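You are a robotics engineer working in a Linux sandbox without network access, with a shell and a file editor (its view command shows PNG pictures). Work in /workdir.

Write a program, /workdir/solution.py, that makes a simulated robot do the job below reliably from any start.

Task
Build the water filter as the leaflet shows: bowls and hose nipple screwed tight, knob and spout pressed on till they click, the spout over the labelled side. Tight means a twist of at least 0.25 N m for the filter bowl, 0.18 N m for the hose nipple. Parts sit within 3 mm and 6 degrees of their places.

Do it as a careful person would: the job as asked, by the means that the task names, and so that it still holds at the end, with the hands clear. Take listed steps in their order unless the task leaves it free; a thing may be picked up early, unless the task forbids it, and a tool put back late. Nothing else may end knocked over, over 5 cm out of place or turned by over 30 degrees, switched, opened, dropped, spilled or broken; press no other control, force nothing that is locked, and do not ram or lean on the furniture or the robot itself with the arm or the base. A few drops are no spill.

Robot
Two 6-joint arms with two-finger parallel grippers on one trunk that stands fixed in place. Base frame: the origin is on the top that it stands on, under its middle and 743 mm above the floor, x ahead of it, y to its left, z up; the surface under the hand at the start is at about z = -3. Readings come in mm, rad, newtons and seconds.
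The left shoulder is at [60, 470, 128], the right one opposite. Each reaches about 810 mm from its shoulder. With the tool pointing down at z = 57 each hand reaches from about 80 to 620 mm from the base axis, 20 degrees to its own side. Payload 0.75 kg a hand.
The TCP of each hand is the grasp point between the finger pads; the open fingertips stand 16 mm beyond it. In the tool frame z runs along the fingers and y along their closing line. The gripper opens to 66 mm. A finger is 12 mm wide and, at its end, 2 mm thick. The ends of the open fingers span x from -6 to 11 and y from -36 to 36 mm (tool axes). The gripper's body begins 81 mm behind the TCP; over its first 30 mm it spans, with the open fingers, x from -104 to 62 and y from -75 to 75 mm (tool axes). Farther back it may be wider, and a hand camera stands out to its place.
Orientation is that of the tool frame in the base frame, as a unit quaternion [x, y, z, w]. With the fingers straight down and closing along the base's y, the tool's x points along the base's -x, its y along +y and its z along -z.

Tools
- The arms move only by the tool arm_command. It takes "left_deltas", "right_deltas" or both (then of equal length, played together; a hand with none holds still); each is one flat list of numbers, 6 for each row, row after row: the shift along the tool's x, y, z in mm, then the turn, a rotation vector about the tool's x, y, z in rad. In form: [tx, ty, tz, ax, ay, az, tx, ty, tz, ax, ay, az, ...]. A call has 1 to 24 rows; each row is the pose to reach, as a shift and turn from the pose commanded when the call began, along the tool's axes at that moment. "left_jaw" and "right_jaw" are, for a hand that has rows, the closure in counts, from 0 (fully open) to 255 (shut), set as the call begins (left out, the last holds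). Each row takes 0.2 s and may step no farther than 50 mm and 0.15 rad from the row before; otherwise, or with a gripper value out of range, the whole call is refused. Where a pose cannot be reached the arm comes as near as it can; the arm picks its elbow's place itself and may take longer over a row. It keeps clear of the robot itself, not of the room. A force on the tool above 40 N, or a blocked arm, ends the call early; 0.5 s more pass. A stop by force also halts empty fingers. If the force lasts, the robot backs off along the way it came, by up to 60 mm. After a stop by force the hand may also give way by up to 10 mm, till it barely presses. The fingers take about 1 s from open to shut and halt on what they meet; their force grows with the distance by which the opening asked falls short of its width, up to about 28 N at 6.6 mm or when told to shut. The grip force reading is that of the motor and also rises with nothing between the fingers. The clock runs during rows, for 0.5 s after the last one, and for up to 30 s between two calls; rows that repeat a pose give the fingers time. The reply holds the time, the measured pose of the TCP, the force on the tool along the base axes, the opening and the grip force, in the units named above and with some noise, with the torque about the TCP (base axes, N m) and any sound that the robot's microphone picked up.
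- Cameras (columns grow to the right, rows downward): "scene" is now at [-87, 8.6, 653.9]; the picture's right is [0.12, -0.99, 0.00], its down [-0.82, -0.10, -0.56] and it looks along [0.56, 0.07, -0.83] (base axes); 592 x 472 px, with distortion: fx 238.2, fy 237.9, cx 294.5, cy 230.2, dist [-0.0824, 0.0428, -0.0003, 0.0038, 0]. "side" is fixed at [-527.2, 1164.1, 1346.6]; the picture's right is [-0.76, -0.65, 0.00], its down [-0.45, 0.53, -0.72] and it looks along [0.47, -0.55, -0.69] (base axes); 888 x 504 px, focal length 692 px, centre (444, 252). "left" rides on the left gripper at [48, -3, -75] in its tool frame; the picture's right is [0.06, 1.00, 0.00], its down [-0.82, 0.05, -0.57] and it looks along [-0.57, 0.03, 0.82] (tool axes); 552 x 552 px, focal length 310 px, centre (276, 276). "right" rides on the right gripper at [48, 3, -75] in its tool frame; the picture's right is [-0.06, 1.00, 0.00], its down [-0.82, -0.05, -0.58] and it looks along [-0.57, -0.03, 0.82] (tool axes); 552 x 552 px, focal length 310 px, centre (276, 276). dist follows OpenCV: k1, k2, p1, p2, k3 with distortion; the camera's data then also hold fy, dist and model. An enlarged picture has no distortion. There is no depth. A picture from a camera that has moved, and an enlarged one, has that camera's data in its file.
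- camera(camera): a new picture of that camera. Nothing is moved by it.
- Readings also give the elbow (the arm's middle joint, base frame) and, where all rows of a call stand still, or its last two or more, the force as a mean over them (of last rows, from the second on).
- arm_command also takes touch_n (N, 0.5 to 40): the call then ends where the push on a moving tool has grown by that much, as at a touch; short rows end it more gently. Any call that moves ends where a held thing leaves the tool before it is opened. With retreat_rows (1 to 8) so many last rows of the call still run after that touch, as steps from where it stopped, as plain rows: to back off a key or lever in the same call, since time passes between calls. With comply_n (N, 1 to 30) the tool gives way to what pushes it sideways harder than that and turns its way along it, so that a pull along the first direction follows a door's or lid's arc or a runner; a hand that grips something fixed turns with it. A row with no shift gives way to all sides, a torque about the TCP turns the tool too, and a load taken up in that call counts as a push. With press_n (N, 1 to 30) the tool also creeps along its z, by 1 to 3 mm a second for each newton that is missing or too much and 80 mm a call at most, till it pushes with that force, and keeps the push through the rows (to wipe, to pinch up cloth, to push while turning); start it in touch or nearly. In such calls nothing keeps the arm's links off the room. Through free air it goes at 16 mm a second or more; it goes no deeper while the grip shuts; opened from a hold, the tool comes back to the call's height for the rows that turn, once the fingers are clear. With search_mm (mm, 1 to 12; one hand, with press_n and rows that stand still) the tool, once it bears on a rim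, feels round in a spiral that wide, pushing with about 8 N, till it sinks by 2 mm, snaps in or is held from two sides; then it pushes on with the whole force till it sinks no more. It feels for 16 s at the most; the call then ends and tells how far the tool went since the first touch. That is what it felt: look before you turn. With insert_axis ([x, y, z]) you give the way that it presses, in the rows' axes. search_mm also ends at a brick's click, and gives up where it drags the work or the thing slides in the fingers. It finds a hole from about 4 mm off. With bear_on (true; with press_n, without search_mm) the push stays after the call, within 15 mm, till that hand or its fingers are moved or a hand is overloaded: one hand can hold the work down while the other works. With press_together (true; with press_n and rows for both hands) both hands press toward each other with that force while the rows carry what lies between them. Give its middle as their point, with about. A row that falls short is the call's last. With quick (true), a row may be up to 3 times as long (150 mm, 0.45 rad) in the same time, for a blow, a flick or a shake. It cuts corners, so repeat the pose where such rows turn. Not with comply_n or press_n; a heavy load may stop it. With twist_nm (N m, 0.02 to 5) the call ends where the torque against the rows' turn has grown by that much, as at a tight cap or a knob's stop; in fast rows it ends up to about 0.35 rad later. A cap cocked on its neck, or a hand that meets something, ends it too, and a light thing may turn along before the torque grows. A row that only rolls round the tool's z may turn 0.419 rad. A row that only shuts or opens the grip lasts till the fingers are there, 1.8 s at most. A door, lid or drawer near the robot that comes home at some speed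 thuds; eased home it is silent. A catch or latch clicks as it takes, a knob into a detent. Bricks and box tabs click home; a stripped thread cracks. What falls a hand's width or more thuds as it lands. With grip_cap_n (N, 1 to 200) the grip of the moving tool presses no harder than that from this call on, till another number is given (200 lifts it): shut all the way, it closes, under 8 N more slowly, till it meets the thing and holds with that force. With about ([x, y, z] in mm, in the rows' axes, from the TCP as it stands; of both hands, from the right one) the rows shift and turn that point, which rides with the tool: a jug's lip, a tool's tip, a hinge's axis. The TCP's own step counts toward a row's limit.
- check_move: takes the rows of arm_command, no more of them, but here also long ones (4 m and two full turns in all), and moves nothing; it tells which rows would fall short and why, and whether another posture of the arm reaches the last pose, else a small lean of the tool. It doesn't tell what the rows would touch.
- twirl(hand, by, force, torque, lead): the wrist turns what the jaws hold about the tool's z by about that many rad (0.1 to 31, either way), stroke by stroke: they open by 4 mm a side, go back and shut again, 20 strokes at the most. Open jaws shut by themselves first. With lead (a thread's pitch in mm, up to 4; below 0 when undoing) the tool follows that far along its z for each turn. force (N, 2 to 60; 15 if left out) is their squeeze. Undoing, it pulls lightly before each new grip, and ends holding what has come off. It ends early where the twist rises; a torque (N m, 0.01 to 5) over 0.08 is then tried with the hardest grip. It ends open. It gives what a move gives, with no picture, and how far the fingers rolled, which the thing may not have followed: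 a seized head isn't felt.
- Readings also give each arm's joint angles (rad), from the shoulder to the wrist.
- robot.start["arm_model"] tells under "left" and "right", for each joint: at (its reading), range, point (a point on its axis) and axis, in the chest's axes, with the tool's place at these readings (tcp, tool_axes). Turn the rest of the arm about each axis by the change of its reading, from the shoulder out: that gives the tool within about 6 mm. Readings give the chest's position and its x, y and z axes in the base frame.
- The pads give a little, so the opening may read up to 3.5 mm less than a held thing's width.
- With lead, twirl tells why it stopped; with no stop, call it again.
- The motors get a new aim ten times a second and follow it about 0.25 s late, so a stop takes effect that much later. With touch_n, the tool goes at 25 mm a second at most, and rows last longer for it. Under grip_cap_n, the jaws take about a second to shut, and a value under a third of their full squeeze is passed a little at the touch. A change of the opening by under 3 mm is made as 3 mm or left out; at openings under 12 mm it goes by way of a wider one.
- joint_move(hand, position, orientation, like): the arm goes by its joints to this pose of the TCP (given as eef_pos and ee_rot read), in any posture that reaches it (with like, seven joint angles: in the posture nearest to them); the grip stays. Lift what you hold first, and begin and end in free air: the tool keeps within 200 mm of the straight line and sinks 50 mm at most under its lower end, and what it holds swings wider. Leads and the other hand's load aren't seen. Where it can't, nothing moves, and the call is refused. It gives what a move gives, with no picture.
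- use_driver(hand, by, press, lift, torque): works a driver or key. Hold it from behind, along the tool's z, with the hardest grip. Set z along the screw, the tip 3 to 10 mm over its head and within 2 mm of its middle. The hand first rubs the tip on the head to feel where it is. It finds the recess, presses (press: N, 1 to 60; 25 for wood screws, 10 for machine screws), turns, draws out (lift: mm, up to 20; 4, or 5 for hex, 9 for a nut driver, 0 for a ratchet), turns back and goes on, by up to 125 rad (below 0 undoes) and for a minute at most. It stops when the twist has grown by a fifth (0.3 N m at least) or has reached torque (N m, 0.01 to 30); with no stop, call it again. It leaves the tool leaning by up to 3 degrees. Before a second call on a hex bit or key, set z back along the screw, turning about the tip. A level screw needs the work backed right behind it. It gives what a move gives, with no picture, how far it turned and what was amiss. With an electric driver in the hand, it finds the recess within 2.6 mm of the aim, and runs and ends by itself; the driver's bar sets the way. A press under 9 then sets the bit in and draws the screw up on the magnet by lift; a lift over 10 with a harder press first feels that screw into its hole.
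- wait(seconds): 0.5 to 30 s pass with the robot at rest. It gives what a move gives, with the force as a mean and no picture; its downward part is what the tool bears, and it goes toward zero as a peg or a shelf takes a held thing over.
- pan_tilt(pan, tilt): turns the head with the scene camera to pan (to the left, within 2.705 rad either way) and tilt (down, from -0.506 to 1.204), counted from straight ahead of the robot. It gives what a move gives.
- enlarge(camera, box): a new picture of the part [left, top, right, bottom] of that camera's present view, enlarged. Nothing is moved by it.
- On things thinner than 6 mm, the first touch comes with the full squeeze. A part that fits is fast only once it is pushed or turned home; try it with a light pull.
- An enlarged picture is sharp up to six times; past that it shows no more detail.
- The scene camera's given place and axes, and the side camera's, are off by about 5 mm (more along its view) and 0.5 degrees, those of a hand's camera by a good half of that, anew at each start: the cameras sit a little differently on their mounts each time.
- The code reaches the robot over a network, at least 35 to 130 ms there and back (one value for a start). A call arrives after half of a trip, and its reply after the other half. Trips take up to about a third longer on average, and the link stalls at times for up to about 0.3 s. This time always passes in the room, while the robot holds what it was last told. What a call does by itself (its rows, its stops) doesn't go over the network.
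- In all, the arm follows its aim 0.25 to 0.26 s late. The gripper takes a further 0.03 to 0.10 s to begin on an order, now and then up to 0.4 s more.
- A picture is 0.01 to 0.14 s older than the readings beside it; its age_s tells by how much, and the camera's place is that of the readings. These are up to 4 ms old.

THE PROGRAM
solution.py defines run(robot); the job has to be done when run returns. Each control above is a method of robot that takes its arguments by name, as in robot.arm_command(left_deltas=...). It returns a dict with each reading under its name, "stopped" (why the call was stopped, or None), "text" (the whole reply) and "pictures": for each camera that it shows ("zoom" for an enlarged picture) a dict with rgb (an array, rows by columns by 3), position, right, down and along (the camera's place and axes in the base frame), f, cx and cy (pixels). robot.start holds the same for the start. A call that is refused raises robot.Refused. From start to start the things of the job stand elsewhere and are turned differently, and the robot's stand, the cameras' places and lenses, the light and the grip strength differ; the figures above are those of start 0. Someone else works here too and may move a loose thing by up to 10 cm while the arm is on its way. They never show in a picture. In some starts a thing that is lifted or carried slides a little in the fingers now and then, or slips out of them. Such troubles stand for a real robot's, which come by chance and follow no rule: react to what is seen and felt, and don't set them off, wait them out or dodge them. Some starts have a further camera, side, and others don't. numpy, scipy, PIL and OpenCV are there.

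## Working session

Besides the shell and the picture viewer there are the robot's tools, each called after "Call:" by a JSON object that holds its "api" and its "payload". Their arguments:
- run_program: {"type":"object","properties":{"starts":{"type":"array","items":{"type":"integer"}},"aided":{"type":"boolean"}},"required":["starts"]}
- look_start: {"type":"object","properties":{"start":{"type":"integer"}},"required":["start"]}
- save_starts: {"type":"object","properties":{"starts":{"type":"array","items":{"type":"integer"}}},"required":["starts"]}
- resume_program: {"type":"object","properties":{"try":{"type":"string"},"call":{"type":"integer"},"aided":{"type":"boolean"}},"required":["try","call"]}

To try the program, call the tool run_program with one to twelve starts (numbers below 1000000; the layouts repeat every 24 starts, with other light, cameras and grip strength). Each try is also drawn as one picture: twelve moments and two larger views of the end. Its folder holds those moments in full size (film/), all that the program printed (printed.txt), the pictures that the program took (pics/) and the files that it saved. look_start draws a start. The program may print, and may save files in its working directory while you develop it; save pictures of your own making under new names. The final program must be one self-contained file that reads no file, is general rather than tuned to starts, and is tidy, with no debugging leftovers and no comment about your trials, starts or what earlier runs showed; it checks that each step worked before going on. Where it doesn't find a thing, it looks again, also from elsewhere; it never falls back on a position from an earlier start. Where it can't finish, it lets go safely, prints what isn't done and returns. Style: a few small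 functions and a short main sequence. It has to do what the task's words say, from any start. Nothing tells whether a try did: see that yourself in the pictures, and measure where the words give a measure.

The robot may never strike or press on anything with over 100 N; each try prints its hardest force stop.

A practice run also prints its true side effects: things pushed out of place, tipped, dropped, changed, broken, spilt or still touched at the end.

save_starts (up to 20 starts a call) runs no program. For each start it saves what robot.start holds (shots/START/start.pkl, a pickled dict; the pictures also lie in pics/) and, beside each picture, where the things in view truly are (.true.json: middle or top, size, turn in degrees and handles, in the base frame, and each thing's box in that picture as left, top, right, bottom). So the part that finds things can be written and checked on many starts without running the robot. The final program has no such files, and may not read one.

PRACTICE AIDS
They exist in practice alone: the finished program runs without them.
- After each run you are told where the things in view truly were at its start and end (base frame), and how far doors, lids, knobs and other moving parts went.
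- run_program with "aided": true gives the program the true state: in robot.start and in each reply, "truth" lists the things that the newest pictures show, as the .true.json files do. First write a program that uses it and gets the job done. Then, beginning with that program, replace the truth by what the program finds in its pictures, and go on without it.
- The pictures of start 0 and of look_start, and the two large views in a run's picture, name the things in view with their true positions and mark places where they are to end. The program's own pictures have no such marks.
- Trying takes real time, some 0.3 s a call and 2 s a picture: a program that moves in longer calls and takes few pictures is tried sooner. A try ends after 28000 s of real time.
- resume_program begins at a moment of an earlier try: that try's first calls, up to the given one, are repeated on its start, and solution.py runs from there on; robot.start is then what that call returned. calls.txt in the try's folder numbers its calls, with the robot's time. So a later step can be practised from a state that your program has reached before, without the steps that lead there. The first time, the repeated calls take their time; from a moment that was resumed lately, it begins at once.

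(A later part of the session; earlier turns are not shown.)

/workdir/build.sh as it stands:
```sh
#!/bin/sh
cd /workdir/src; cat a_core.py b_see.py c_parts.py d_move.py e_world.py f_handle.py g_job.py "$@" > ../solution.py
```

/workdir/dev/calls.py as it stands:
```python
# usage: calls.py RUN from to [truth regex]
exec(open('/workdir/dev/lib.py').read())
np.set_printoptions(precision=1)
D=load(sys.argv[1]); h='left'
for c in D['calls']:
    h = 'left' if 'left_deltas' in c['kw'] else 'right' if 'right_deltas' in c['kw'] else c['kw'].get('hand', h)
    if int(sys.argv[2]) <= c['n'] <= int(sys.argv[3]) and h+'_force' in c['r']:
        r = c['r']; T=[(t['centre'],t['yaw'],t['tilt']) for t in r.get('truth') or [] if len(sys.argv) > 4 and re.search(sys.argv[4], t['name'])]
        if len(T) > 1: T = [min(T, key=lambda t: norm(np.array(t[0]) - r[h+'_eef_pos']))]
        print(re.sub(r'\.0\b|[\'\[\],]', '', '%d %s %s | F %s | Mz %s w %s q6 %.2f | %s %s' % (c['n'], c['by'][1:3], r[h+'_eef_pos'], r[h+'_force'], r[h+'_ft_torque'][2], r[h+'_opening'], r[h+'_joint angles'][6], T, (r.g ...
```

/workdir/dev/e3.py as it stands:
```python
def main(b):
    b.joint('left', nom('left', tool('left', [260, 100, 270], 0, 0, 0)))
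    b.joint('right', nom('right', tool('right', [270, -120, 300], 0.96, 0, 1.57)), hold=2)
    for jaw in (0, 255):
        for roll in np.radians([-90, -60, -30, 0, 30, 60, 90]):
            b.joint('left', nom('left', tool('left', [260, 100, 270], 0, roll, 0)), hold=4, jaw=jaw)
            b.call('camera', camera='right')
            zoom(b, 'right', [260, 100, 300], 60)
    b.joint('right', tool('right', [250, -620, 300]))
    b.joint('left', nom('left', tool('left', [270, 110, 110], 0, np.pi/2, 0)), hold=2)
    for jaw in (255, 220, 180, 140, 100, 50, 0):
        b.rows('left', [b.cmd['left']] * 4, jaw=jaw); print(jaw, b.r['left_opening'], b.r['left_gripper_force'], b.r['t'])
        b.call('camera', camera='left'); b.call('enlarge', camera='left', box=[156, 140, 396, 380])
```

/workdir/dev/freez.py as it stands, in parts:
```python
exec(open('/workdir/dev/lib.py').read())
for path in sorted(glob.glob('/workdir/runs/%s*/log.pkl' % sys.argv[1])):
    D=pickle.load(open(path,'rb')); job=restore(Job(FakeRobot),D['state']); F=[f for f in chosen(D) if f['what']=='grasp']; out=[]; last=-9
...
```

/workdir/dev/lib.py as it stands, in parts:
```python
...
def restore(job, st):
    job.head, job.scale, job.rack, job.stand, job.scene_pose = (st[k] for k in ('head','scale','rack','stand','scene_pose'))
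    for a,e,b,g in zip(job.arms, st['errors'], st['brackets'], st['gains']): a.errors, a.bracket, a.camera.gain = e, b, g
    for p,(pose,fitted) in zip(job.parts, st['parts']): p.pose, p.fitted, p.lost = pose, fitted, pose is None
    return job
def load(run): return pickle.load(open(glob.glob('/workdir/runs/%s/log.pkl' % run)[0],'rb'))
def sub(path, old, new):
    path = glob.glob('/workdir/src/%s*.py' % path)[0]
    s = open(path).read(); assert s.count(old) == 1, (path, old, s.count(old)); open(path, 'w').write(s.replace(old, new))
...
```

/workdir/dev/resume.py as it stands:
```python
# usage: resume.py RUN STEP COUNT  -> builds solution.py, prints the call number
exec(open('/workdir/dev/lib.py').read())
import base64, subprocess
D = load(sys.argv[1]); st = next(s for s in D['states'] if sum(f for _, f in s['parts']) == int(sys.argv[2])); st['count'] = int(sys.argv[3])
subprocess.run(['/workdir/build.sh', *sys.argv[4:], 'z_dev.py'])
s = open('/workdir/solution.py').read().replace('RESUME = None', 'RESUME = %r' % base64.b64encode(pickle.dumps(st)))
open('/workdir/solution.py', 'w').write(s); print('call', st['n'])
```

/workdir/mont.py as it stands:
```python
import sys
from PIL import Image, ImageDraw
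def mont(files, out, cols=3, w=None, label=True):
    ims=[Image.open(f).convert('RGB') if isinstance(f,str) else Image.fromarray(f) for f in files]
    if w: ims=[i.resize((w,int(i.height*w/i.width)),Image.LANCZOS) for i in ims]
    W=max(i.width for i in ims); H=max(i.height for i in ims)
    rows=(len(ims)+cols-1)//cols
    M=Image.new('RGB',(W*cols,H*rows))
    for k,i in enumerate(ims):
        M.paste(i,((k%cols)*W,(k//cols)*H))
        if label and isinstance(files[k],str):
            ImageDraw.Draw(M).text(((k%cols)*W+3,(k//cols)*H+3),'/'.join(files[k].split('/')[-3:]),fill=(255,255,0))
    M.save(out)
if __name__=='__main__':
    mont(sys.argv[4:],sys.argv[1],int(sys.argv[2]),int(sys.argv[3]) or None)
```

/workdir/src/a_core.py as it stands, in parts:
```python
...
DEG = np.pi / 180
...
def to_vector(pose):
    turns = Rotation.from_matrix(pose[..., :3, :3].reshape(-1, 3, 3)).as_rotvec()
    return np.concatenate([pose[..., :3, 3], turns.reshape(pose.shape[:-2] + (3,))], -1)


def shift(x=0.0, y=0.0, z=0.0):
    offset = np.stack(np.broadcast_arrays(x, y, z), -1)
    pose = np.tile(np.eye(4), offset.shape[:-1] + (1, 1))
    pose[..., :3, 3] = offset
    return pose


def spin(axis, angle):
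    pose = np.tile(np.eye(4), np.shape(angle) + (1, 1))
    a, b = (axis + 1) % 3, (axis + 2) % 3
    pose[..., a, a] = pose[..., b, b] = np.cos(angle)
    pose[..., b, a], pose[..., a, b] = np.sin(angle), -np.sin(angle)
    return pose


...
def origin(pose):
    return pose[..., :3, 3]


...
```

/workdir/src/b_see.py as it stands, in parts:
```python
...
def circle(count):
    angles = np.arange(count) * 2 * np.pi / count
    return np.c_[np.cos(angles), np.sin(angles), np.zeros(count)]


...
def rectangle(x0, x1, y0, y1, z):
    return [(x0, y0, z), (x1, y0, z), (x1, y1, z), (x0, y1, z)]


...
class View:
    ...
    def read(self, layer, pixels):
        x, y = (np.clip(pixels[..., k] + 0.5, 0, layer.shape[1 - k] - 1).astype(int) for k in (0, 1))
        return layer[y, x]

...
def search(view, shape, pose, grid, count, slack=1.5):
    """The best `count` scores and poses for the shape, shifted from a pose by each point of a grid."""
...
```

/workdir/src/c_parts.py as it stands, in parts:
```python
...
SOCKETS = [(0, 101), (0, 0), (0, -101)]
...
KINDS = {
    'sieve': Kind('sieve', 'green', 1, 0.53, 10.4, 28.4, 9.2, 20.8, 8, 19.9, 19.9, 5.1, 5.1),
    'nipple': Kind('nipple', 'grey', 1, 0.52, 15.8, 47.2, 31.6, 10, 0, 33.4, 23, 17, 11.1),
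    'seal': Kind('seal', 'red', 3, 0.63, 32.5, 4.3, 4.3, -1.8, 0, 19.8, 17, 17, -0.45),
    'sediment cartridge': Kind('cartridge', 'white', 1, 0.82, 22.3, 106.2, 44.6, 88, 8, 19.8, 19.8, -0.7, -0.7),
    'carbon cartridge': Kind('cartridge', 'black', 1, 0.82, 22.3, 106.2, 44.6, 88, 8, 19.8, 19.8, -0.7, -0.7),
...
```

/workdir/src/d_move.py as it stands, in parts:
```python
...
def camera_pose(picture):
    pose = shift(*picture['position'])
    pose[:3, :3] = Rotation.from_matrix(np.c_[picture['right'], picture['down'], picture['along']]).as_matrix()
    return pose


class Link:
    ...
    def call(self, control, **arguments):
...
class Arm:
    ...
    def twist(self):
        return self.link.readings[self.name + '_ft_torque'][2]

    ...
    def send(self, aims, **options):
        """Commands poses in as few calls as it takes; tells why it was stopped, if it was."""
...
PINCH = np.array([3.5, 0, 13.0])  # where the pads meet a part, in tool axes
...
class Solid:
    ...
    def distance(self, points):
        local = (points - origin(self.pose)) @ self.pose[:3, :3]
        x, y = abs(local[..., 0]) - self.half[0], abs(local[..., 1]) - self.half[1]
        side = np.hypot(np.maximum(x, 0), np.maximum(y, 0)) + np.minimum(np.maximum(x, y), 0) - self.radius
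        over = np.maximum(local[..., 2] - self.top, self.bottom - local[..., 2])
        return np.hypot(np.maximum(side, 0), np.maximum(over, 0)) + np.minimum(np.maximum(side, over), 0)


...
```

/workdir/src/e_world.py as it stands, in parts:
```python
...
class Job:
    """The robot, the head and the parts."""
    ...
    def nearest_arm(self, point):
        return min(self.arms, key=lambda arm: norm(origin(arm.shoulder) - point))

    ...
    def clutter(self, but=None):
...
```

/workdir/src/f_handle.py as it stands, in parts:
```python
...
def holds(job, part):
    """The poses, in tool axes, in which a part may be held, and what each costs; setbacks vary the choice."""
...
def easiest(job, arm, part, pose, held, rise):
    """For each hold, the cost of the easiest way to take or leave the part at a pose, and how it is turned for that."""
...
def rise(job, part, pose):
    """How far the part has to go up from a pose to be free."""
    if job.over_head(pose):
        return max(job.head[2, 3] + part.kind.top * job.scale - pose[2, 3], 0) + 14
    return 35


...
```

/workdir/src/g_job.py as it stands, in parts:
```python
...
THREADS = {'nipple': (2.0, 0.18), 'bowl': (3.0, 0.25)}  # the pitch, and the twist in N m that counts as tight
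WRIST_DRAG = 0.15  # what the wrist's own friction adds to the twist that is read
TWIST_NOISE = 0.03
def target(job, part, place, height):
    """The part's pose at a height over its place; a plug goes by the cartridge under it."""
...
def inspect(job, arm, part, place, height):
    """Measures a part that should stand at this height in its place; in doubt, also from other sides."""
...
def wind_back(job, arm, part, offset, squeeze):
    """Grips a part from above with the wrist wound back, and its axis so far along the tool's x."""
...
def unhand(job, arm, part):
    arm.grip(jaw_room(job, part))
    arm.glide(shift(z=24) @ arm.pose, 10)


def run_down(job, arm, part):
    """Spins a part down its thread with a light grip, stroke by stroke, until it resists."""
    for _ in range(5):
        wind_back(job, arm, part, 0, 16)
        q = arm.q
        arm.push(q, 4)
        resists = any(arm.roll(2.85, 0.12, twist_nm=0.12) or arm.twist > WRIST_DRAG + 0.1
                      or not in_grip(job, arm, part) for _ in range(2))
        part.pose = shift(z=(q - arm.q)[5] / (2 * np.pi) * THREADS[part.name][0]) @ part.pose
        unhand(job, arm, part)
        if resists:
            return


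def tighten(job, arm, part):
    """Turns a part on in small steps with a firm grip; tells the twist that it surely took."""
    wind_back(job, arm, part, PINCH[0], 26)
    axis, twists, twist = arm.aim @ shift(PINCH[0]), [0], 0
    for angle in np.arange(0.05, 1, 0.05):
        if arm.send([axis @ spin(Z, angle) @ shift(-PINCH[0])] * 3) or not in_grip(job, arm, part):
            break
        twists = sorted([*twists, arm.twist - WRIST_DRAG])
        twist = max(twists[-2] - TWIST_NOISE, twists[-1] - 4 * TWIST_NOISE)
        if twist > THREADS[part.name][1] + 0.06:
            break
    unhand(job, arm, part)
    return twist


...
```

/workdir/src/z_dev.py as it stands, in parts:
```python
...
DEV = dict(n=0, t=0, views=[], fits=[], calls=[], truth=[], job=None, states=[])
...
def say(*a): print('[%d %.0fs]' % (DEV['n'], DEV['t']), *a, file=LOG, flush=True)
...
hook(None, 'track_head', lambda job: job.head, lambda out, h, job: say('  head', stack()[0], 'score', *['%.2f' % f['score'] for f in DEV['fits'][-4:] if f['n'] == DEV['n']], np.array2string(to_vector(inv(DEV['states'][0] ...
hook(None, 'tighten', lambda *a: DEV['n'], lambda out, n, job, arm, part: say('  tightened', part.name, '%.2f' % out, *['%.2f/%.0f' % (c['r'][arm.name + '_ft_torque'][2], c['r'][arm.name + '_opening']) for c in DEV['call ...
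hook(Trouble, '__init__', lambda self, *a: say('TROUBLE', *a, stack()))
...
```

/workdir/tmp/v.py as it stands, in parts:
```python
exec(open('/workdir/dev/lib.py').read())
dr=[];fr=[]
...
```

```bash
cd /workdir && cat > dev/twists.py <<'E'
exec(open('/workdir/dev/lib.py').read())
for r in sorted(glob.glob('/workdir/runs/%s*/log.pkl' % sys.argv[1])):
    D=pickle.load(open(r,'rb')); out=[]
    full={h:np.median([c['r'][h+'_gripper_force'] for c in D['calls'] if 'grip' in c['by'][:2] and 'grasp' in c['by'] and h+'_deltas' in c['kw']] or [0]) for h in ('left','right')}
    free=np.median([c['r'][h+'_ft_torque'][2] for c in D['calls'] for h in ('left','right') if 'run_down' in c['by'] and 'twist_nm' in c['kw'] and h+'_deltas' in c['kw'] and not c['r']['stopped']][:6])
    print(r.split('/')[-2][4:],'s%.2f'%D['state']['scale'],'grip %.0f/%.0f'%tuple(full.values()),'free %.2f'%free,end=' ')
    for l in open(r.replace('.pkl','.txt')):
        if 'tightened '+sys.argv[2] in l: print('|',re.sub(r'/\d+|0\.','',l.split('tightened '+sys.argv[2])[1].strip()[5:]),end=' ')
    print()
E
python dev/twists.py '02[25]' nipple; python dev/twists.py '025' bowl
```

```text
start53 s0.91 grip 28/28 free 0.11 | 50 55 
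start54 s0.93 grip 27/27 free 0.22 | 29 28 39 43 37 40 39 30 39 44 
start73 s0.96 grip 33/33 free 0.12 | 39 38 39 29 23 26 24 05 43 47 
start77 s0.91 grip 25/25 free 0.14 | 44 47 
start78 s0.93 grip 28/28 free 0.17 | 33 43 30 43 
start79 s0.94 grip 33/33 free 0.12 | 37 27 32 28 30 31 25 32 35 43 43 
start80 s0.90 grip 32/32 free 0.14 | 35 40 35 31 39 35 28 32 30 38 42 42 
start81 s0.92 grip 26/26 free 0.12 | 40 48 52 
start82 s0.99 grip 30/30 free 0.12 | 14 22 26 24 21 26 15 31 32 47 34 36 35 29 33 26 26 25 20 
start83 s0.91 grip 27/27 free 0.11 | 29 42 40 41 38 32 26 25 31 27 27 46 
start12 s0.89 grip 33/33 free 0.15 | 33 27 31 27 34 41 45 41 38 40 42 
start13 s0.87 grip 33/33 free 0.12 | 17 20 20 28 31 19 30 27 24 27 26 20 21 26 29 32 30 28 31 | 25 29 33 28 35 36 38 36 30 28 26 28 32 30 35 35 36 28 31 | 16 32 30 34 30 34 26 32 25 28 31 27 31 29 32 33 34 34 30 | 21 28 28 28 42 31 34 32 30 25 34 30 27 21 30 28 25 32 24 | 23 20 29 30 40 38 33 39 33 38 26 26 31 31 12 21 06 24 37 
start14 s0.98 grip 33/33 free 0.14 | 35 39 35 39 34 38 42 45 
start15 s0.97 grip 33/33 free 0.13 | 50 54 
start16 s1.00 grip 33/33 free 0.10 | 39 40 36 28 27 36 35 40 39 40 39 41 43 53 
start17 s0.89 grip 30/30 free 0.12 | 36 40 43 50 
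start18 s0.94 grip 27/27 free 0.11 | 47 39 34 38 30 32 22 20 20 10 46 
start19 s0.99 grip 33/33 free 0.12 | 28 36 32 25 21 14 34 38 45 48 
start20 s0.87 grip 33/33 free 0.12 | 44 46 
start21 s0.92 grip 29/29 free 0.11 | 40 31 34 26 30 31 47 51 
start12 s0.89 grip 33/33 free 0.15 | 19 18 18 26 37 74 | 55 59 | 30 56 61 
start13 s0.87 grip 33/33 free 0.12 | 25 42 59 | 25 45 49 59 | 41 43 51 55 
start14 s0.98 grip 33/33 free 0.14 
start15 s0.97 grip 33/33 free 0.13 | 62 | 44 70 | 36 71 
start16 s1.00 grip 33/33 free 0.10 | 56 71 | 84 | 88 
start17 s0.89 grip 30/30 free 0.12 | 75 | 23 44 66 | 46 51 59 
start18 s0.94 grip 27/27 free 0.11 | 11 10 13 17 12 15 12 12 17 17 12 17 12 16 20 11 17 18 14 | 66 | 71 | 28 54 66 
start19 s0.99 grip 33/33 free 0.12 | 68 | 72 | 15 16 19 18 14 17 14 13 13 16 35 61 
start20 s0.87 grip 33/33 free 0.12 | 70 | 65 | 71 
start21 s0.92 grip 29/29 free 0.11 | 87 | 58 63 | 53 47 71 
```

```bash
cd /workdir && cat > tmp/v.py <<'E'
exec(open('/workdir/dev/lib.py').read())
for run in sys.argv[2:]:
    D=load(run); out=[]; last=None
    for c in D['calls']:
        if 'screw' in c['by']+['screw']*('tighten' in c['by'] or 'run_down' in c['by']) and c['control']=='arm_command' and (c['n']<400)==(sys.argv[1]=='nipple'):
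            h='left' if 'left_deltas' in c['kw'] else 'right'; r=c['r']
            T=[t for t in r.get('truth') or [] if sys.argv[1] in t['name']]
            if not T: continue
            t=min(T,key=lambda t:norm(np.array(t['centre'])-r[h+'_eef_pos']))
            k={'roll':'R','tighten':'T','grip':'G'}.get(c['by'][1])
            if k and (k!='R' or 'twist_nm' in c['kw']): out.append('%s%s %d/%d/%.0f'%(k,'!'*bool(r['stopped']),np.degrees(r[h+'_joint angles'][6]),t['yaw'],100*r[h+'_ft_torque'][2]))
    i=next(k for k,o in enumerate(out) if o[0]=='T'); j=next((k for k in range(i,len(out)) if out[k][0]=='G'))
    print(run,'  '.join(out[max(i-4,0):j+1]))
print([t for t in D['truth']][:2])
E
python tmp/v.py nipple 022_start53 022_start54 022_start73 022_start77 022_start78 022_start79 022_start80 022_start81 022_start82 022_start83; python tmp/v.py bowl 022_start53 022_start54 022_start73 022_start77 022_start78 022_start79
```

```text
022_start53 R 0/-139/18  R -162/59/35  G -163/59/-2  G 163/59/-6  T 161/58/50  T 158/55/55  G 158/55/11
022_start54 G 163/-35/0  R! 156/-32/-17  G 156/-32/-12  G 163/-32/3  T 160/-34/29  T 157/-37/28  T 155/-39/39  T 152/-40/43  T 149/-40/37  T 146/-40/40  T 143/-40/39  T 140/-41/30  T 137/-41/39  T 134/-41/44  G 134/-41/9
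022_start73 G 163/-140/2  R! 102/159/-20  G 102/159/-13  G 162/159/10  T 160/158/39  T 157/157/38  T 155/157/39  T 151/157/29  T 149/157/23  T 145/156/26  T 143/156/24  T 139/156/5  T 137/156/43  T 134/155/47  G 134/155/9
022_start77 R 1/-138/13  R! -162/59/-5  G -162/59/-7  G 163/59/1  T 161/57/44  T 158/56/47  G 157/55/-3
022_start78 G 163/-35/-2  R! 131/-39/-26  G 131/-39/-11  G 163/-39/-6  T 161/-39/33  T 158/-41/43  T 155/-42/30  T 152/-42/43  G 151/-42/12
022_start79 R 0/167/6  R! -74/145/-37  G -73/145/-11  G 162/145/9  T 160/145/37  T 158/144/27  T 154/144/32  T 151/144/28  T 149/144/30  T 146/144/31  T 143/144/25  T 140/144/32  T 137/143/35  T 135/143/43  T 131/143/43  G 131/143/10
022_start80 R 0/136/18  R -162/61/14  G -163/61/5  G 163/61/2  T 160/58/35  T 158/57/40  T 155/57/35  T 152/57/31  T 150/56/39  T 146/56/35  T 143/56/28  T 140/56/32  T 138/56/30  T 134/56/38  T 132/56/42  T 129/55/42  G 129/55/0
022_start81 G 163/1/-5  R! 160/-2/-28  G 161/-2/-6  G 163/-2/0  T 161/-2/40  T 158/-4/48  T 156/-6/52  G 154/-6/13
022_start82 R 0/-166/13  R! -141/154/7  G -141/154/8  G 163/154/1  T 160/151/14  T 157/149/22  T 154/149/26  T 152/149/24  T 149/149/21  T 146/148/26  T 143/147/15  T 140/146/31  T 137/145/32  T 134/143/47  T 132/142/34  T 129/142/36  T 125/142/35  T 122/142/29  T 120/141/33  T 117/141/26  T 114/141/26  T 111/141/25  T 108/141/20  G 108/141/-8
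022_start83 G 163/-9/3  R! 56/-109/-26  G 57/-109/-14  G 162/-109/-19  T 160/-111/29  T 157/-114/42  T 154/-115/40  T 151/-115/41  T 148/-115/38  T 145/-115/32  T 142/-116/26  T 140/-116/25  T 137/-116/31  T 134/-116/27  T 132/-116/27  T 128/-116/46  G 128/-116/3
[{'name': 'rubber seal', 'centre': [264.0, 265.0, 31.0], 'size': [59.0, 59.0, 4.0], 'yaw': 35.0, 'tilt': 0, 'foot_top_z': [29.0, 32.0]}, {'name': 'sediment cartridge', 'centre': [263.0, 265.0, 77.0], 'size': [41.0, 41.0, 97.0], 'yaw': -95.0, 'tilt': 0, 'foot_top_z': [29.0, 126.0]}]
022_start53 G 163/-23/11  R! 8/-180/-50  G 9/-180/-15  G 162/-180/-2  T 161/180/89  G 160/180/8
022_start54 G 163/-24/2  R! 139/-46/-46  G 140/-46/-10  G 163/-46/-1  T 161/-47/69  G 160/-47/12
022_start73 R 0/102/15  R! -130/-18/-42  G -130/-18/-10  G 163/-18/6  T 161/-19/52  T 158/-19/72  G 157/-19/8
022_start77 G 163/-24/6  R! 20/-162/-25  G 21/-162/-12  G 163/-162/-5  T 161/-164/37  T 158/-166/75  G 157/-166/13
022_start78 G 163/-24/-6  R! 123/-58/-18  G 124/-58/-7  G 163/-58/-4  T 160/-60/43  T 158/-61/63  G 157/-61/14
022_start79 G 162/-73/15  R! 53/179/-38  G 54/179/4  G 162/179/-3  T 160/178/61  G 160/178/6
[{'name': 'rubber seal', 'centre': [299.0, 211.0, 30.0], 'size': [61.0, 61.0, 4.0], 'yaw': -140.0, 'tilt': 0, 'foot_top_z': [28.0, 32.0]}, {'name': 'sediment cartridge', 'centre': [298.0, 212.0, 78.0], 'size': [42.0, 42.0, 100.0], 'yaw': -150.0, 'tilt': 0, 'foot_top_z': [28.0, 128.0]}]
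```

```bash
cd /workdir && cat > src/x_twist.py <<'E'

def screw(job, part, place):
    arm = job.nearest_arm(origin(part.pose))
    def yaw():
        T = [t for t in DEV['truth'] if part.name in t['name']]
        return min(T, key=lambda t: norm(np.array(t['centre']) - origin(part.pose)))['yaw'] if T else None
    run_down(job, arm, part)
    inspect(job, arm, part, place, part.kind.seat)
    say('X yaw', yaw())
    for limit in (0.12, 0.15, 0.18, 0.21, 0.24, 0.28, 0.33, 0.4, 0.5):
        wind_back(job, arm, part, PINCH[0], 200)
        axis = arm.aim @ shift(PINCH[0]); q = arm.q; n = DEV['n']
        stop = arm.send([axis @ spin(Z, a) @ shift(-PINCH[0]) for a in np.arange(0.0125, 1.2, 0.0125)], twist_nm=limit)
        say('X limit', limit, 'calls', DEV['n'] - n, (stop or 'none')[:20], 'rolled %.2f' % (arm.q - q)[5], 'yaw', yaw(), 'gap', arm.gap, arm.link.readings[arm.name + '_gripper_force'], arm.twist)
        unhand(job, arm, part)
        if not stop: break
    for squeeze in (200, 26):
        wind_back(job, arm, part, PINCH[0], squeeze)
        axis = arm.aim @ shift(PINCH[0]); out = []
        for a in np.arange(0.04, 1.2, 0.04):
            arm.send([axis @ spin(Z, a) @ shift(-PINCH[0])] * 4); out.append('%.0f/%s' % (100 * arm.twist, yaw()))
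        say('X plain', squeeze, arm.link.readings[arm.name + '_gripper_force'], *out)
        unhand(job, arm, part)
    wind_back(job, arm, part, PINCH[0], 200)
    base = arm.aim; out = []
    for a in np.r_[np.arange(0, 0.06, 0.005), np.arange(0.06, -0.001, -0.004)]:
        arm.send([base @ spin(Z, a)] * 4)
        cam = camera_pose(job.link.call('camera', camera=arm.name)['pictures'][arm.name])
        out.append('%.2f/%.2f/%.0f' % (a / DEG, to_vector(inv(base) @ cam @ inv(arm.bracket))[5] / DEG, 100 * DEV['calls'][-2]['r'][arm.name + '_ft_torque'][2]))
    say('X loop', *out)
    r = job.link.call('twirl', hand=arm.name, by=1.0, torque=0.25, lead=2.0); say('X twirl', yaw(), [l for l in r['text'].split('\n') if not l.startswith(('left', 'right', 'chest', 'head'))])
    arm.aim, arm.aim_known = arm.reading, False
    unhand(job, arm, part)
E
python dev/resume.py 025_start13 1 1 x_twist.py
```

```text
call 96
```

Call:
{"api": "resume_program", "payload": {"try": "025_start13", "call": 96, "aided": true}}

```text
start 13: the program ran to its end; ended at 595 s after 279 calls; force stops 0; side effects: none; picture: runs/026_start13/film.png
truly, at the start (base frame, mm): rubber seal middle [295.0, 490.0, 11.0], turned -101.0 degrees; sediment cartridge middle [460.0, 319.0, 38.0], turned -127.0 degrees; end plug middle [90.0, -117.0, 3.0], turned -128.0 degrees; rubber seal middle [282.0, 422.0, 11.0], turned -101.0 degrees; carbon cartridge middle [481.0, 403.0, 38.0], turned -78.0 degrees; end plug middle [156.0, -100.0, 3.0], turned -110.0 degrees; rubber seal middle [269.0, 354.0, 11.0], turned -101.0 degrees; clay cartridge middle [447.0, 137.0, 38.0], turned -85.0 degrees; end plug middle [325.0, -228.0, 3.0], turned -105.0 degrees; inlet sieve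 middle [447.0, 252.0, 4.0], turned -95.0 degrees; filter bowl middle [396.0, -43.0, 56.0], turned -91.0 degrees; filter bowl middle [506.0, -132.0, 56.0], turned -108.0 degrees; filter bowl middle [423.0, -276.0, 56.0], turned -87.0 degrees; hose nipple middle [392.0, 433.0, 12.0], turned -109.0 degrees; filter tap knob middle [340.0, -293.0, 2.0], turned -101.0 degrees; filter spout middle [331.0, -373.0, 87.0], turned -85.0 degrees
truly, at the end (base frame, mm): rubber seal middle [295.0, 490.0, 11.0], turned -101.0 degrees; sediment cartridge middle [460.0, 319.0, 38.0], turned -127.0 degrees; end plug middle [90.0, -117.0, 3.0], turned -128.0 degrees; rubber seal middle [282.0, 422.0, 11.0], turned -101.0 degrees; carbon cartridge middle [481.0, 403.0, 38.0], turned -78.0 degrees; end plug middle [156.0, -100.0, 3.0], turned -110.0 degrees; rubber seal middle [269.0, 354.0, 11.0], turned -101.0 degrees; clay cartridge middle [447.0, 137.0, 38.0], turned -85.0 degrees; end plug middle [325.0, -228.0, 3.0], turned -105.0 degrees; filter bowl middle [396.0, -43.0, 56.0], turned -91.0 degrees; filter bowl middle [506.0, -132.0, 56.0], turned -108.0 degrees; filter bowl middle [423.0, -276.0, 56.0], turned -87.0 degrees; hose nipple middle [326.0, 248.0, 56.0], turned 72.0 degrees; filter tap knob middle [340.0, -293.0, 2.0], turned -101.0 degrees; filter spout middle [331.0, -373.0, 87.0], turned -85.0 degrees; seal rest middle [282.0, 422.0, 0.0], turned -101.0 degrees
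The filter is built.
real 467 s, cpu 7, 159 MB
```

```bash
cd /workdir && ./lg 026_start13 " X |rolled|TROU" 900; python dev/calls.py 026_start13 274 280 nipple
```

```text
[137 227s] rolled 2.84 z 45.9 F [0.4, -0.8, 5.4] M [-0.09, -0.09, 0.1] 27.2
[138 233s] rolled 2.85 z 45.0 F [0.7, -1.5, 4.0] M [-0.03, 0.03, 0.12] 27.2
[145 250s] rolled 2.85 z 43.3 F [0.2, -0.3, 3.1] M [-0.04, -0.09, 0.09] 27.2
[146 256s] rolled 2.84 z 42.2 F [1.6, -1.1, 4.7] M [-0.16, 0.01, 0.14] 27.2
[154 277s] rolled 2.84 z 43.1 F [-0.5, 0.0, 4.5] M [-0.08, -0.1, 0.16] 27.2
[155 282s] rolled 2.85 z 42.1 F [-1.6, 0.5, 1.4] M [0.01, 0.05, 0.12] 27.2
[163 300s] rolled 2.85 z 40.9 F [-3.4, 3.4, 5.1] M [-0.02, -0.06, 0.05] 26.9
[164 305s] rolled 1.65 z 40.1 F [0.6, 1.3, -0.1] M [0.0, -0.15, -0.09] 25.8
[170 309s] X yaw 89.0
[175 318s] X limit 0.12 calls 1 stopped in row 4 (le rolled 0.03 yaw 88.0 gap 26.5 32.9 -0.33
[185 329s] X limit 0.15 calls 1 stopped in row 4 (le rolled 0.01 yaw 87.0 gap 25.8 32.9 -0.12
[192 337s] X limit 0.18 calls 1 stopped in row 4 (le rolled 0.02 yaw 86.0 gap 26.2 33.1 -0.04
[199 345s] X limit 0.21 calls 1 stopped in row 4 (le rolled 0.02 yaw 85.0 gap 26.2 32.6 0.02
[207 357s] X limit 0.24 calls 1 stopped in row 8 (le rolled 0.07 yaw 84.0 gap 25.8 32.8 -0.01
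[214 369s] X limit 0.28 calls 1 stopped in row 12 (l rolled 0.10 yaw 83.0 gap 26.5 33.1 -0.06
[221 382s] X limit 0.33 calls 1 stopped in row 13 (l rolled 0.13 yaw 81.0 gap 26.5 32.8 -0.1
[231 415s] X limit 0.4 calls 4 none rolled 1.18 yaw 75.0 gap 26.9 33.5 0.5
[266 462s] X plain 200 33.4 26/75.0 24/75.0 30/75.0 33/75.0 39/75.0 35/75.0 46/74.0 44/74.0 39/74.0 34/74.0 34/74.0 36/73.0 31/73.0 34/73.0 29/73.0 34/73.0 38/73.0 35/73.0 33/73.0 33/73.0 37/73.0 38/73.0 42/73.0 31/72.0 33/72.0 37/72.0 37/72.0 31/72.0 36/72.0
[303 511s] X plain 26 24.9 30/72.0 25/72.0 24/72.0 26/72.0 31/72.0 38/72.0 34/72.0 37/72.0 34/72.0 36/72.0 38/72.0 35/72.0 33/72.0 38/72.0 32/72.0 29/72.0 33/72.0 28/72.0 21/72.0 26/72.0 12/72.0 7/72.0 36/71.0 37/71.0 45/71.0 47/71.0 36/71.0 39/71.0 41/71.0
[369 562s] X loop 0.00/0.00/6 0.29/0.00/6 0.57/0.13/28 0.86/0.26/19 1.15/0.44/25 1.43/0.63/31 1.72/1.22/33 2.01/1.43/15 2.29/1.55/23 2.58/1.70/26 2.86/2.29/35 3.15/2.51/9 3.44/2.65/33 3.21/2.79/20 2.98/2.91/27 2.75/2.93/-8 2.52/2.93/-7 2.29/2.93/-6 2.06/2.67/-30 1.83/2.53/-20 1.60/2.19/-29 1.38/1.89/-29 1.15/1.74/-21 0.92/1.46/-30 0.69/1.39/-12 0.46/1.18/-26 0.23/0.89/-20 -0.00/0.63/-19
[370 588s] X twirl 72.0 ['t: 587.8', 'fingers rolled: 0.995', 'strokes: 2']
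274 grip close_on 320.8 246.7 61.9 | F -1.6 1.6 0.1 | Mz -0.05 w 26.9 q6 2.85 | (326 248 56 72 0) 
275 screw fasten 320.7 247 61.8 | F -2.9 1.6 0.1 | Mz 0.3 w 26.9 q6 2.82 | (326 248 56 72 0) 
276 screw fasten 320.7 247.2 61.9 | F -5.5 5.1 0 | Mz 0.25 w 26.9 q6 2.78 | (326 248 56 72 0) 
277 screw fasten 320.9 247.2 61.9 | F -3.7 4.2 -0.4 | Mz 0.24 w 26.9 q6 2.74 | (326 248 56 72 0) 
278 screw fasten 321.1 247.3 61.6 | F -5.4 4.2 1.1 | Mz 0.26 w 26.5 q6 2.70 | (326 248 56 72 0) 
279 screw fasten 321.3 247.2 61.7 | F -3.2 2.6 -0.5 | Mz 0.31 w 26.5 q6 2.67 | (326 248 56 72 0) 
280 screw fasten 321.5 247.1 61.7 | F -3.4 3.6 -0.8 | Mz 0.38 w 26.5 q6 2.63 | (326 248 56 72 0) 
```

```bash
cd /workdir; python - <<'E'
exec(open('/workdir/dev/lib.py').read())
sub('g_','WRIST_DRAG = 0.15','WRIST_DRAG = 0.13')
sub('g_','arm.twist > WRIST_DRAG + 0.1\n','arm.twist > WRIST_DRAG + 0.12\n')
sub('g_','if twist > THREADS[part.name][1] + 0.06:','if twist > 1.45 * THREADS[part.name][1]:')
sub('g_','PINCH[0], 26)','PINCH[0], 30)')
E
./lg 025_start13 "  ?head " | sed -n 4,12p | cut -c1-100; cat dev/t_plan.py; cat > tmp/v.py <<'E'
exec(open('/workdir/dev/lib.py').read())
D=load('025_start14'); job=restore(Job(FakeRobot),D['state'])
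part=next(p for p in job.parts if p.name=='plug' and not p.fitted); print(origin(part.pose))
for p in job.parts:
    if p.name=='bowl': print(origin(p.pose))
goal=target(job,part,SOCKETS[2],part.kind.rest); held,costs=holds(job,part)
print(np.arctan2(-held[:,0,2],-held[:,2,2]))
for arm in job.arms:
    print(arm.name,easiest(job,arm,part,part.pose,held,35)[0],easiest(job,arm,part,goal,held,rise(job,part,goal))[0])
E
python tmp/v.py
```

```text
[77 148s] see put sieve l score 0.60 0.54 0.62 0.63 moved [-0.1 -0.1 -0.1] tilt [-0.1 0.1] head [2.1
[78 148s] head line_up score 0.86 [-0. -0.01 -0.01]
[94 166s] head inspect score 0.87 [-0.03 -0.01 0.02]
[96 166s] see inspect sieve l score 0.72 0.72 moved [0.9 -0.3 0.2] tilt [-0.1 -0.8] head [0.8 183.9 
[98 170s] see check_place nipple l score 0.34 0.35 moved [0.3 -0.3 0.3] tilt [-0. -0.2] head [50.5 4
[100 172s] see check_place nipple l score 0.30 0.32 moved [-0.1 -0.1 0.2] tilt [-0. -0.2] head [50.5
[104 176s] see check_place nipple l score 0.27 0.28 moved [-0.2 -1.2 -0. ] tilt [-0.1 -0.3] head [50
[108 181s] see put nipple l score 0.32 0.36 0.30 0.17 0.31 0.34 0.30 0.26 0.33 moved [0.3 -0.3 -0.3]
[109 181s] head line_up score 0.88 [-0.03 -0. 0.02]
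exec(open('/workdir/dev/lib.py').read())
def tilt(h): return np.arctan2(h[0,2]*-1, -h[2,2])
for n in map(int, sys.argv[1:]):
    job=restore(Job(FakeRobot),pickle.load(open(f'/workdir/tmp/state{n}.pkl','rb'))); t0=time.time(); out=[]
    for name,place in STEPS:
        loose = sorted((p for p in job.parts if p.name == name and not p.fitted), key=lambda p: -p.pose[1, 3])
        for part in loose:
            goal=target(job,part,place,part.kind.rest)
            c,arm,held,turn=plan(job,part,part.pose,goal)
            if np.isfinite(c): break
        out.append('%s %s%.1f t%.2f'%(name[:3],arm.name[0],c,tilt(held))+(' %s>%s'%(origin(part.pose)[:2].round(),origin(goal)[:2].round()) if c>9 else ''))
        part.pose=target(job,part,place,part.kind.seat); part.fitted=True
    print(n,origin(job.head).round(),'%.0fs'%(time.time()-t0),' | '.join(out),flush=True)
[ 443.17 -127.05   -4.26]
[ 462.66 -200.24   -4.26]
[ 531.92 -301.22   -4.26]
[444.57 -41.26  -4.26]
[-0.6  -0.45 -0.3  -0.15  0.    0.15  0.3   0.45  0.6   0.75  0.9   1.05  1.2 ]
left [inf inf inf inf inf inf inf inf inf inf inf inf inf] [1.16 1.82  inf  inf  inf  inf  inf 1.33 0.79 1.16 1.32 1.49 2.41]
right [inf inf inf inf inf inf inf inf inf inf inf inf inf] [1.07 1.01 0.9  0.74 0.76 0.75 0.74 0.73 1.1  1.27 1.34 1.41 2.38]
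```

View /workdir/runs/025_start14/film/11_681s.png

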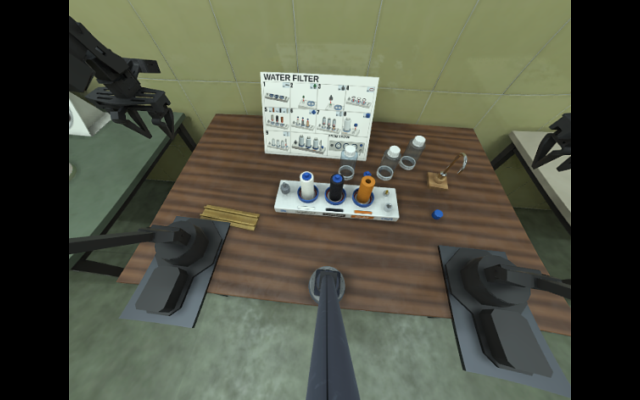

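```bash
cd /workdir && cat > tmp/v.py <<'E'
exec(open('/workdir/dev/lib.py').read())
S={}
for r in sorted(glob.glob('/workdir/runs/02[0-5]_start*/log.pkl')):
    n=int(re.search(r'start(\d+)',r)[1])%24
    D=pickle.load(open(r,'rb'))
    if D['states'] and not any(f or p is None for p,f in D['states'][0]['parts']): S[n]=D['states'][0]
pickle.dump(S,open('/workdir/tmp/layouts.pkl','wb')); print(sorted(S))
names=[n for n,k in KINDS.items() for _ in range(k.count)]
img=np.full((700,1400,3),255,np.uint8); col={'sieve':(0,160,0),'nipple':(120,120,120),'seal':(220,0,0),'sediment cartridge':(200,200,0),'carbon cartridge':(0,0,0),'clay cartridge':(255,128,0),'plug':(0,0,255),'bowl':(0,200,200),'knob':(200,0,200),'spout':(110,60,0)}
gaps=[]
for n,s in S.items():
    job=restore(Job(FakeRobot),s)
    for name,(p,_) in zip(names,s['parts']):
        x,y=origin(inv(s['head'])@p)[:2]; cv2.circle(img,(int(700-y*1.3),int(380-x*1.3)),5,col[name],-1)
    g=[min(sol.distance(origin(p.pose)*[1,1,0]+[0,0,job.table+3]) for sol in job.clutter(p)[1:])-p.kind.radius*job.scale for p in job.parts if p.name not in('seal','spout')]
    print(n,origin(s['head']).round(),'yaw %.0f'%(to_vector(s['head'])[5]/DEG),'s%.2f'%s['scale'],'rack',origin(s['rack'])[:2].round(),'stand yaw %.0f'%(to_vector(s['stand'])[5]/DEG%360),'gaps',np.sort(g)[:3].round())
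cv2.rectangle(img,(int(700-217*1.3*.95),int(380-58*1.3)),(int(700+228*1.3*.95),int(380+69*1.3)),(0,0,0),1)
cv2.imwrite('/workdir/tmp/s.png',cv2.resize(img[...,::-1],(1000,500),interpolation=cv2.INTER_AREA))
E
python tmp/v.py | sed 's/  */ /g'
```

```text
[0, 1, 2, 3, 4, 5, 6, 7, 8, 9, 10, 11, 12, 13, 14, 15, 16, 17, 18, 19, 20, 21]
0 [303. 107. 35.] yaw -4 s1.00 rack [244. 498.] stand yaw 183 gaps [27. 29. 29.]
2 [278. -85. 32.] yaw -1 s0.92 rack [184. 275.] stand yaw 205 gaps [-13. 13. 19.]
3 [289. 114. 35.] yaw -2 s0.98 rack [215. 503.] stand yaw 143 gaps [17. 27. 27.]
4 [284. 111. 36.] yaw -0 s1.01 rack [263. 505.] stand yaw 149 gaps [32. 40. 40.]
7 [288. 120. 33.] yaw 1 s0.94 rack [251. 489.] stand yaw 209 gaps [20. 22. 25.]
9 [273. -47. 32.] yaw 7 s0.92 rack [164. 305.] stand yaw 169 gaps [-18. 21. 21.]
11 [280. 180. 32.] yaw 5 s0.91 rack [205. 555.] stand yaw 212 gaps [28. 28. 28.]
6 [289. 128. 32.] yaw -5 s0.93 rack [230. 464.] stand yaw 170 gaps [22. 22. 30.]
8 [270. 153. 31.] yaw 0 s0.90 rack [234. 487.] stand yaw 211 gaps [21. 21. 24.]
5 [267. 157. 31.] yaw 1 s0.91 rack [204. 508.] stand yaw 207 gaps [22. 25. 25.]
1 [276. 8. 34.] yaw -2 s0.96 rack [183. 376.] stand yaw 168 gaps [22. 34. 34.]
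10 [308. 89. 36.] yaw -6 s0.99 rack [260. 455.] stand yaw 191 gaps [34. 34. 35.]
12 [287. 109. 31.] yaw -2 s0.89 rack [261. 461.] stand yaw 142 gaps [36. 39. 41.]
13 [314. 90. 30.] yaw -6 s0.87 rack [287. 426.] stand yaw 185 gaps [20. 32. 38.]
14 [307. -4. 34.] yaw 2 s0.98 rack [192. 373.] stand yaw 175 gaps [21. 21. 26.]
15 [312. 99. 35.] yaw -5 s0.97 rack [289. 441.] stand yaw 183 gaps [18. 22. 27.]
16 [290. 133. 36.] yaw -6 s1.00 rack [295. 486.] stand yaw 181 gaps [21. 26. 26.]
17 [292. 115. 31.] yaw -1 s0.89 rack [261. 454.] stand yaw 147 gaps [24. 27. 31.]
18 [277. -64. 33.] yaw 2 s0.94 rack [131. 172.] stand yaw 153 gaps [-10. 28. 28.]
19 [283. -9. 35.] yaw -4 s0.99 rack [231. 379.] stand yaw 148 gaps [18. 25. 26.]
20 [295. 95. 29.] yaw -1 s0.87 rack [200. 459.] stand yaw 200 gaps [29. 37. 37.]
21 [295. 137. 32.] yaw -5 s0.92 rack [251. 480.] stand yaw 185 gaps [23. 27. 31.]
```

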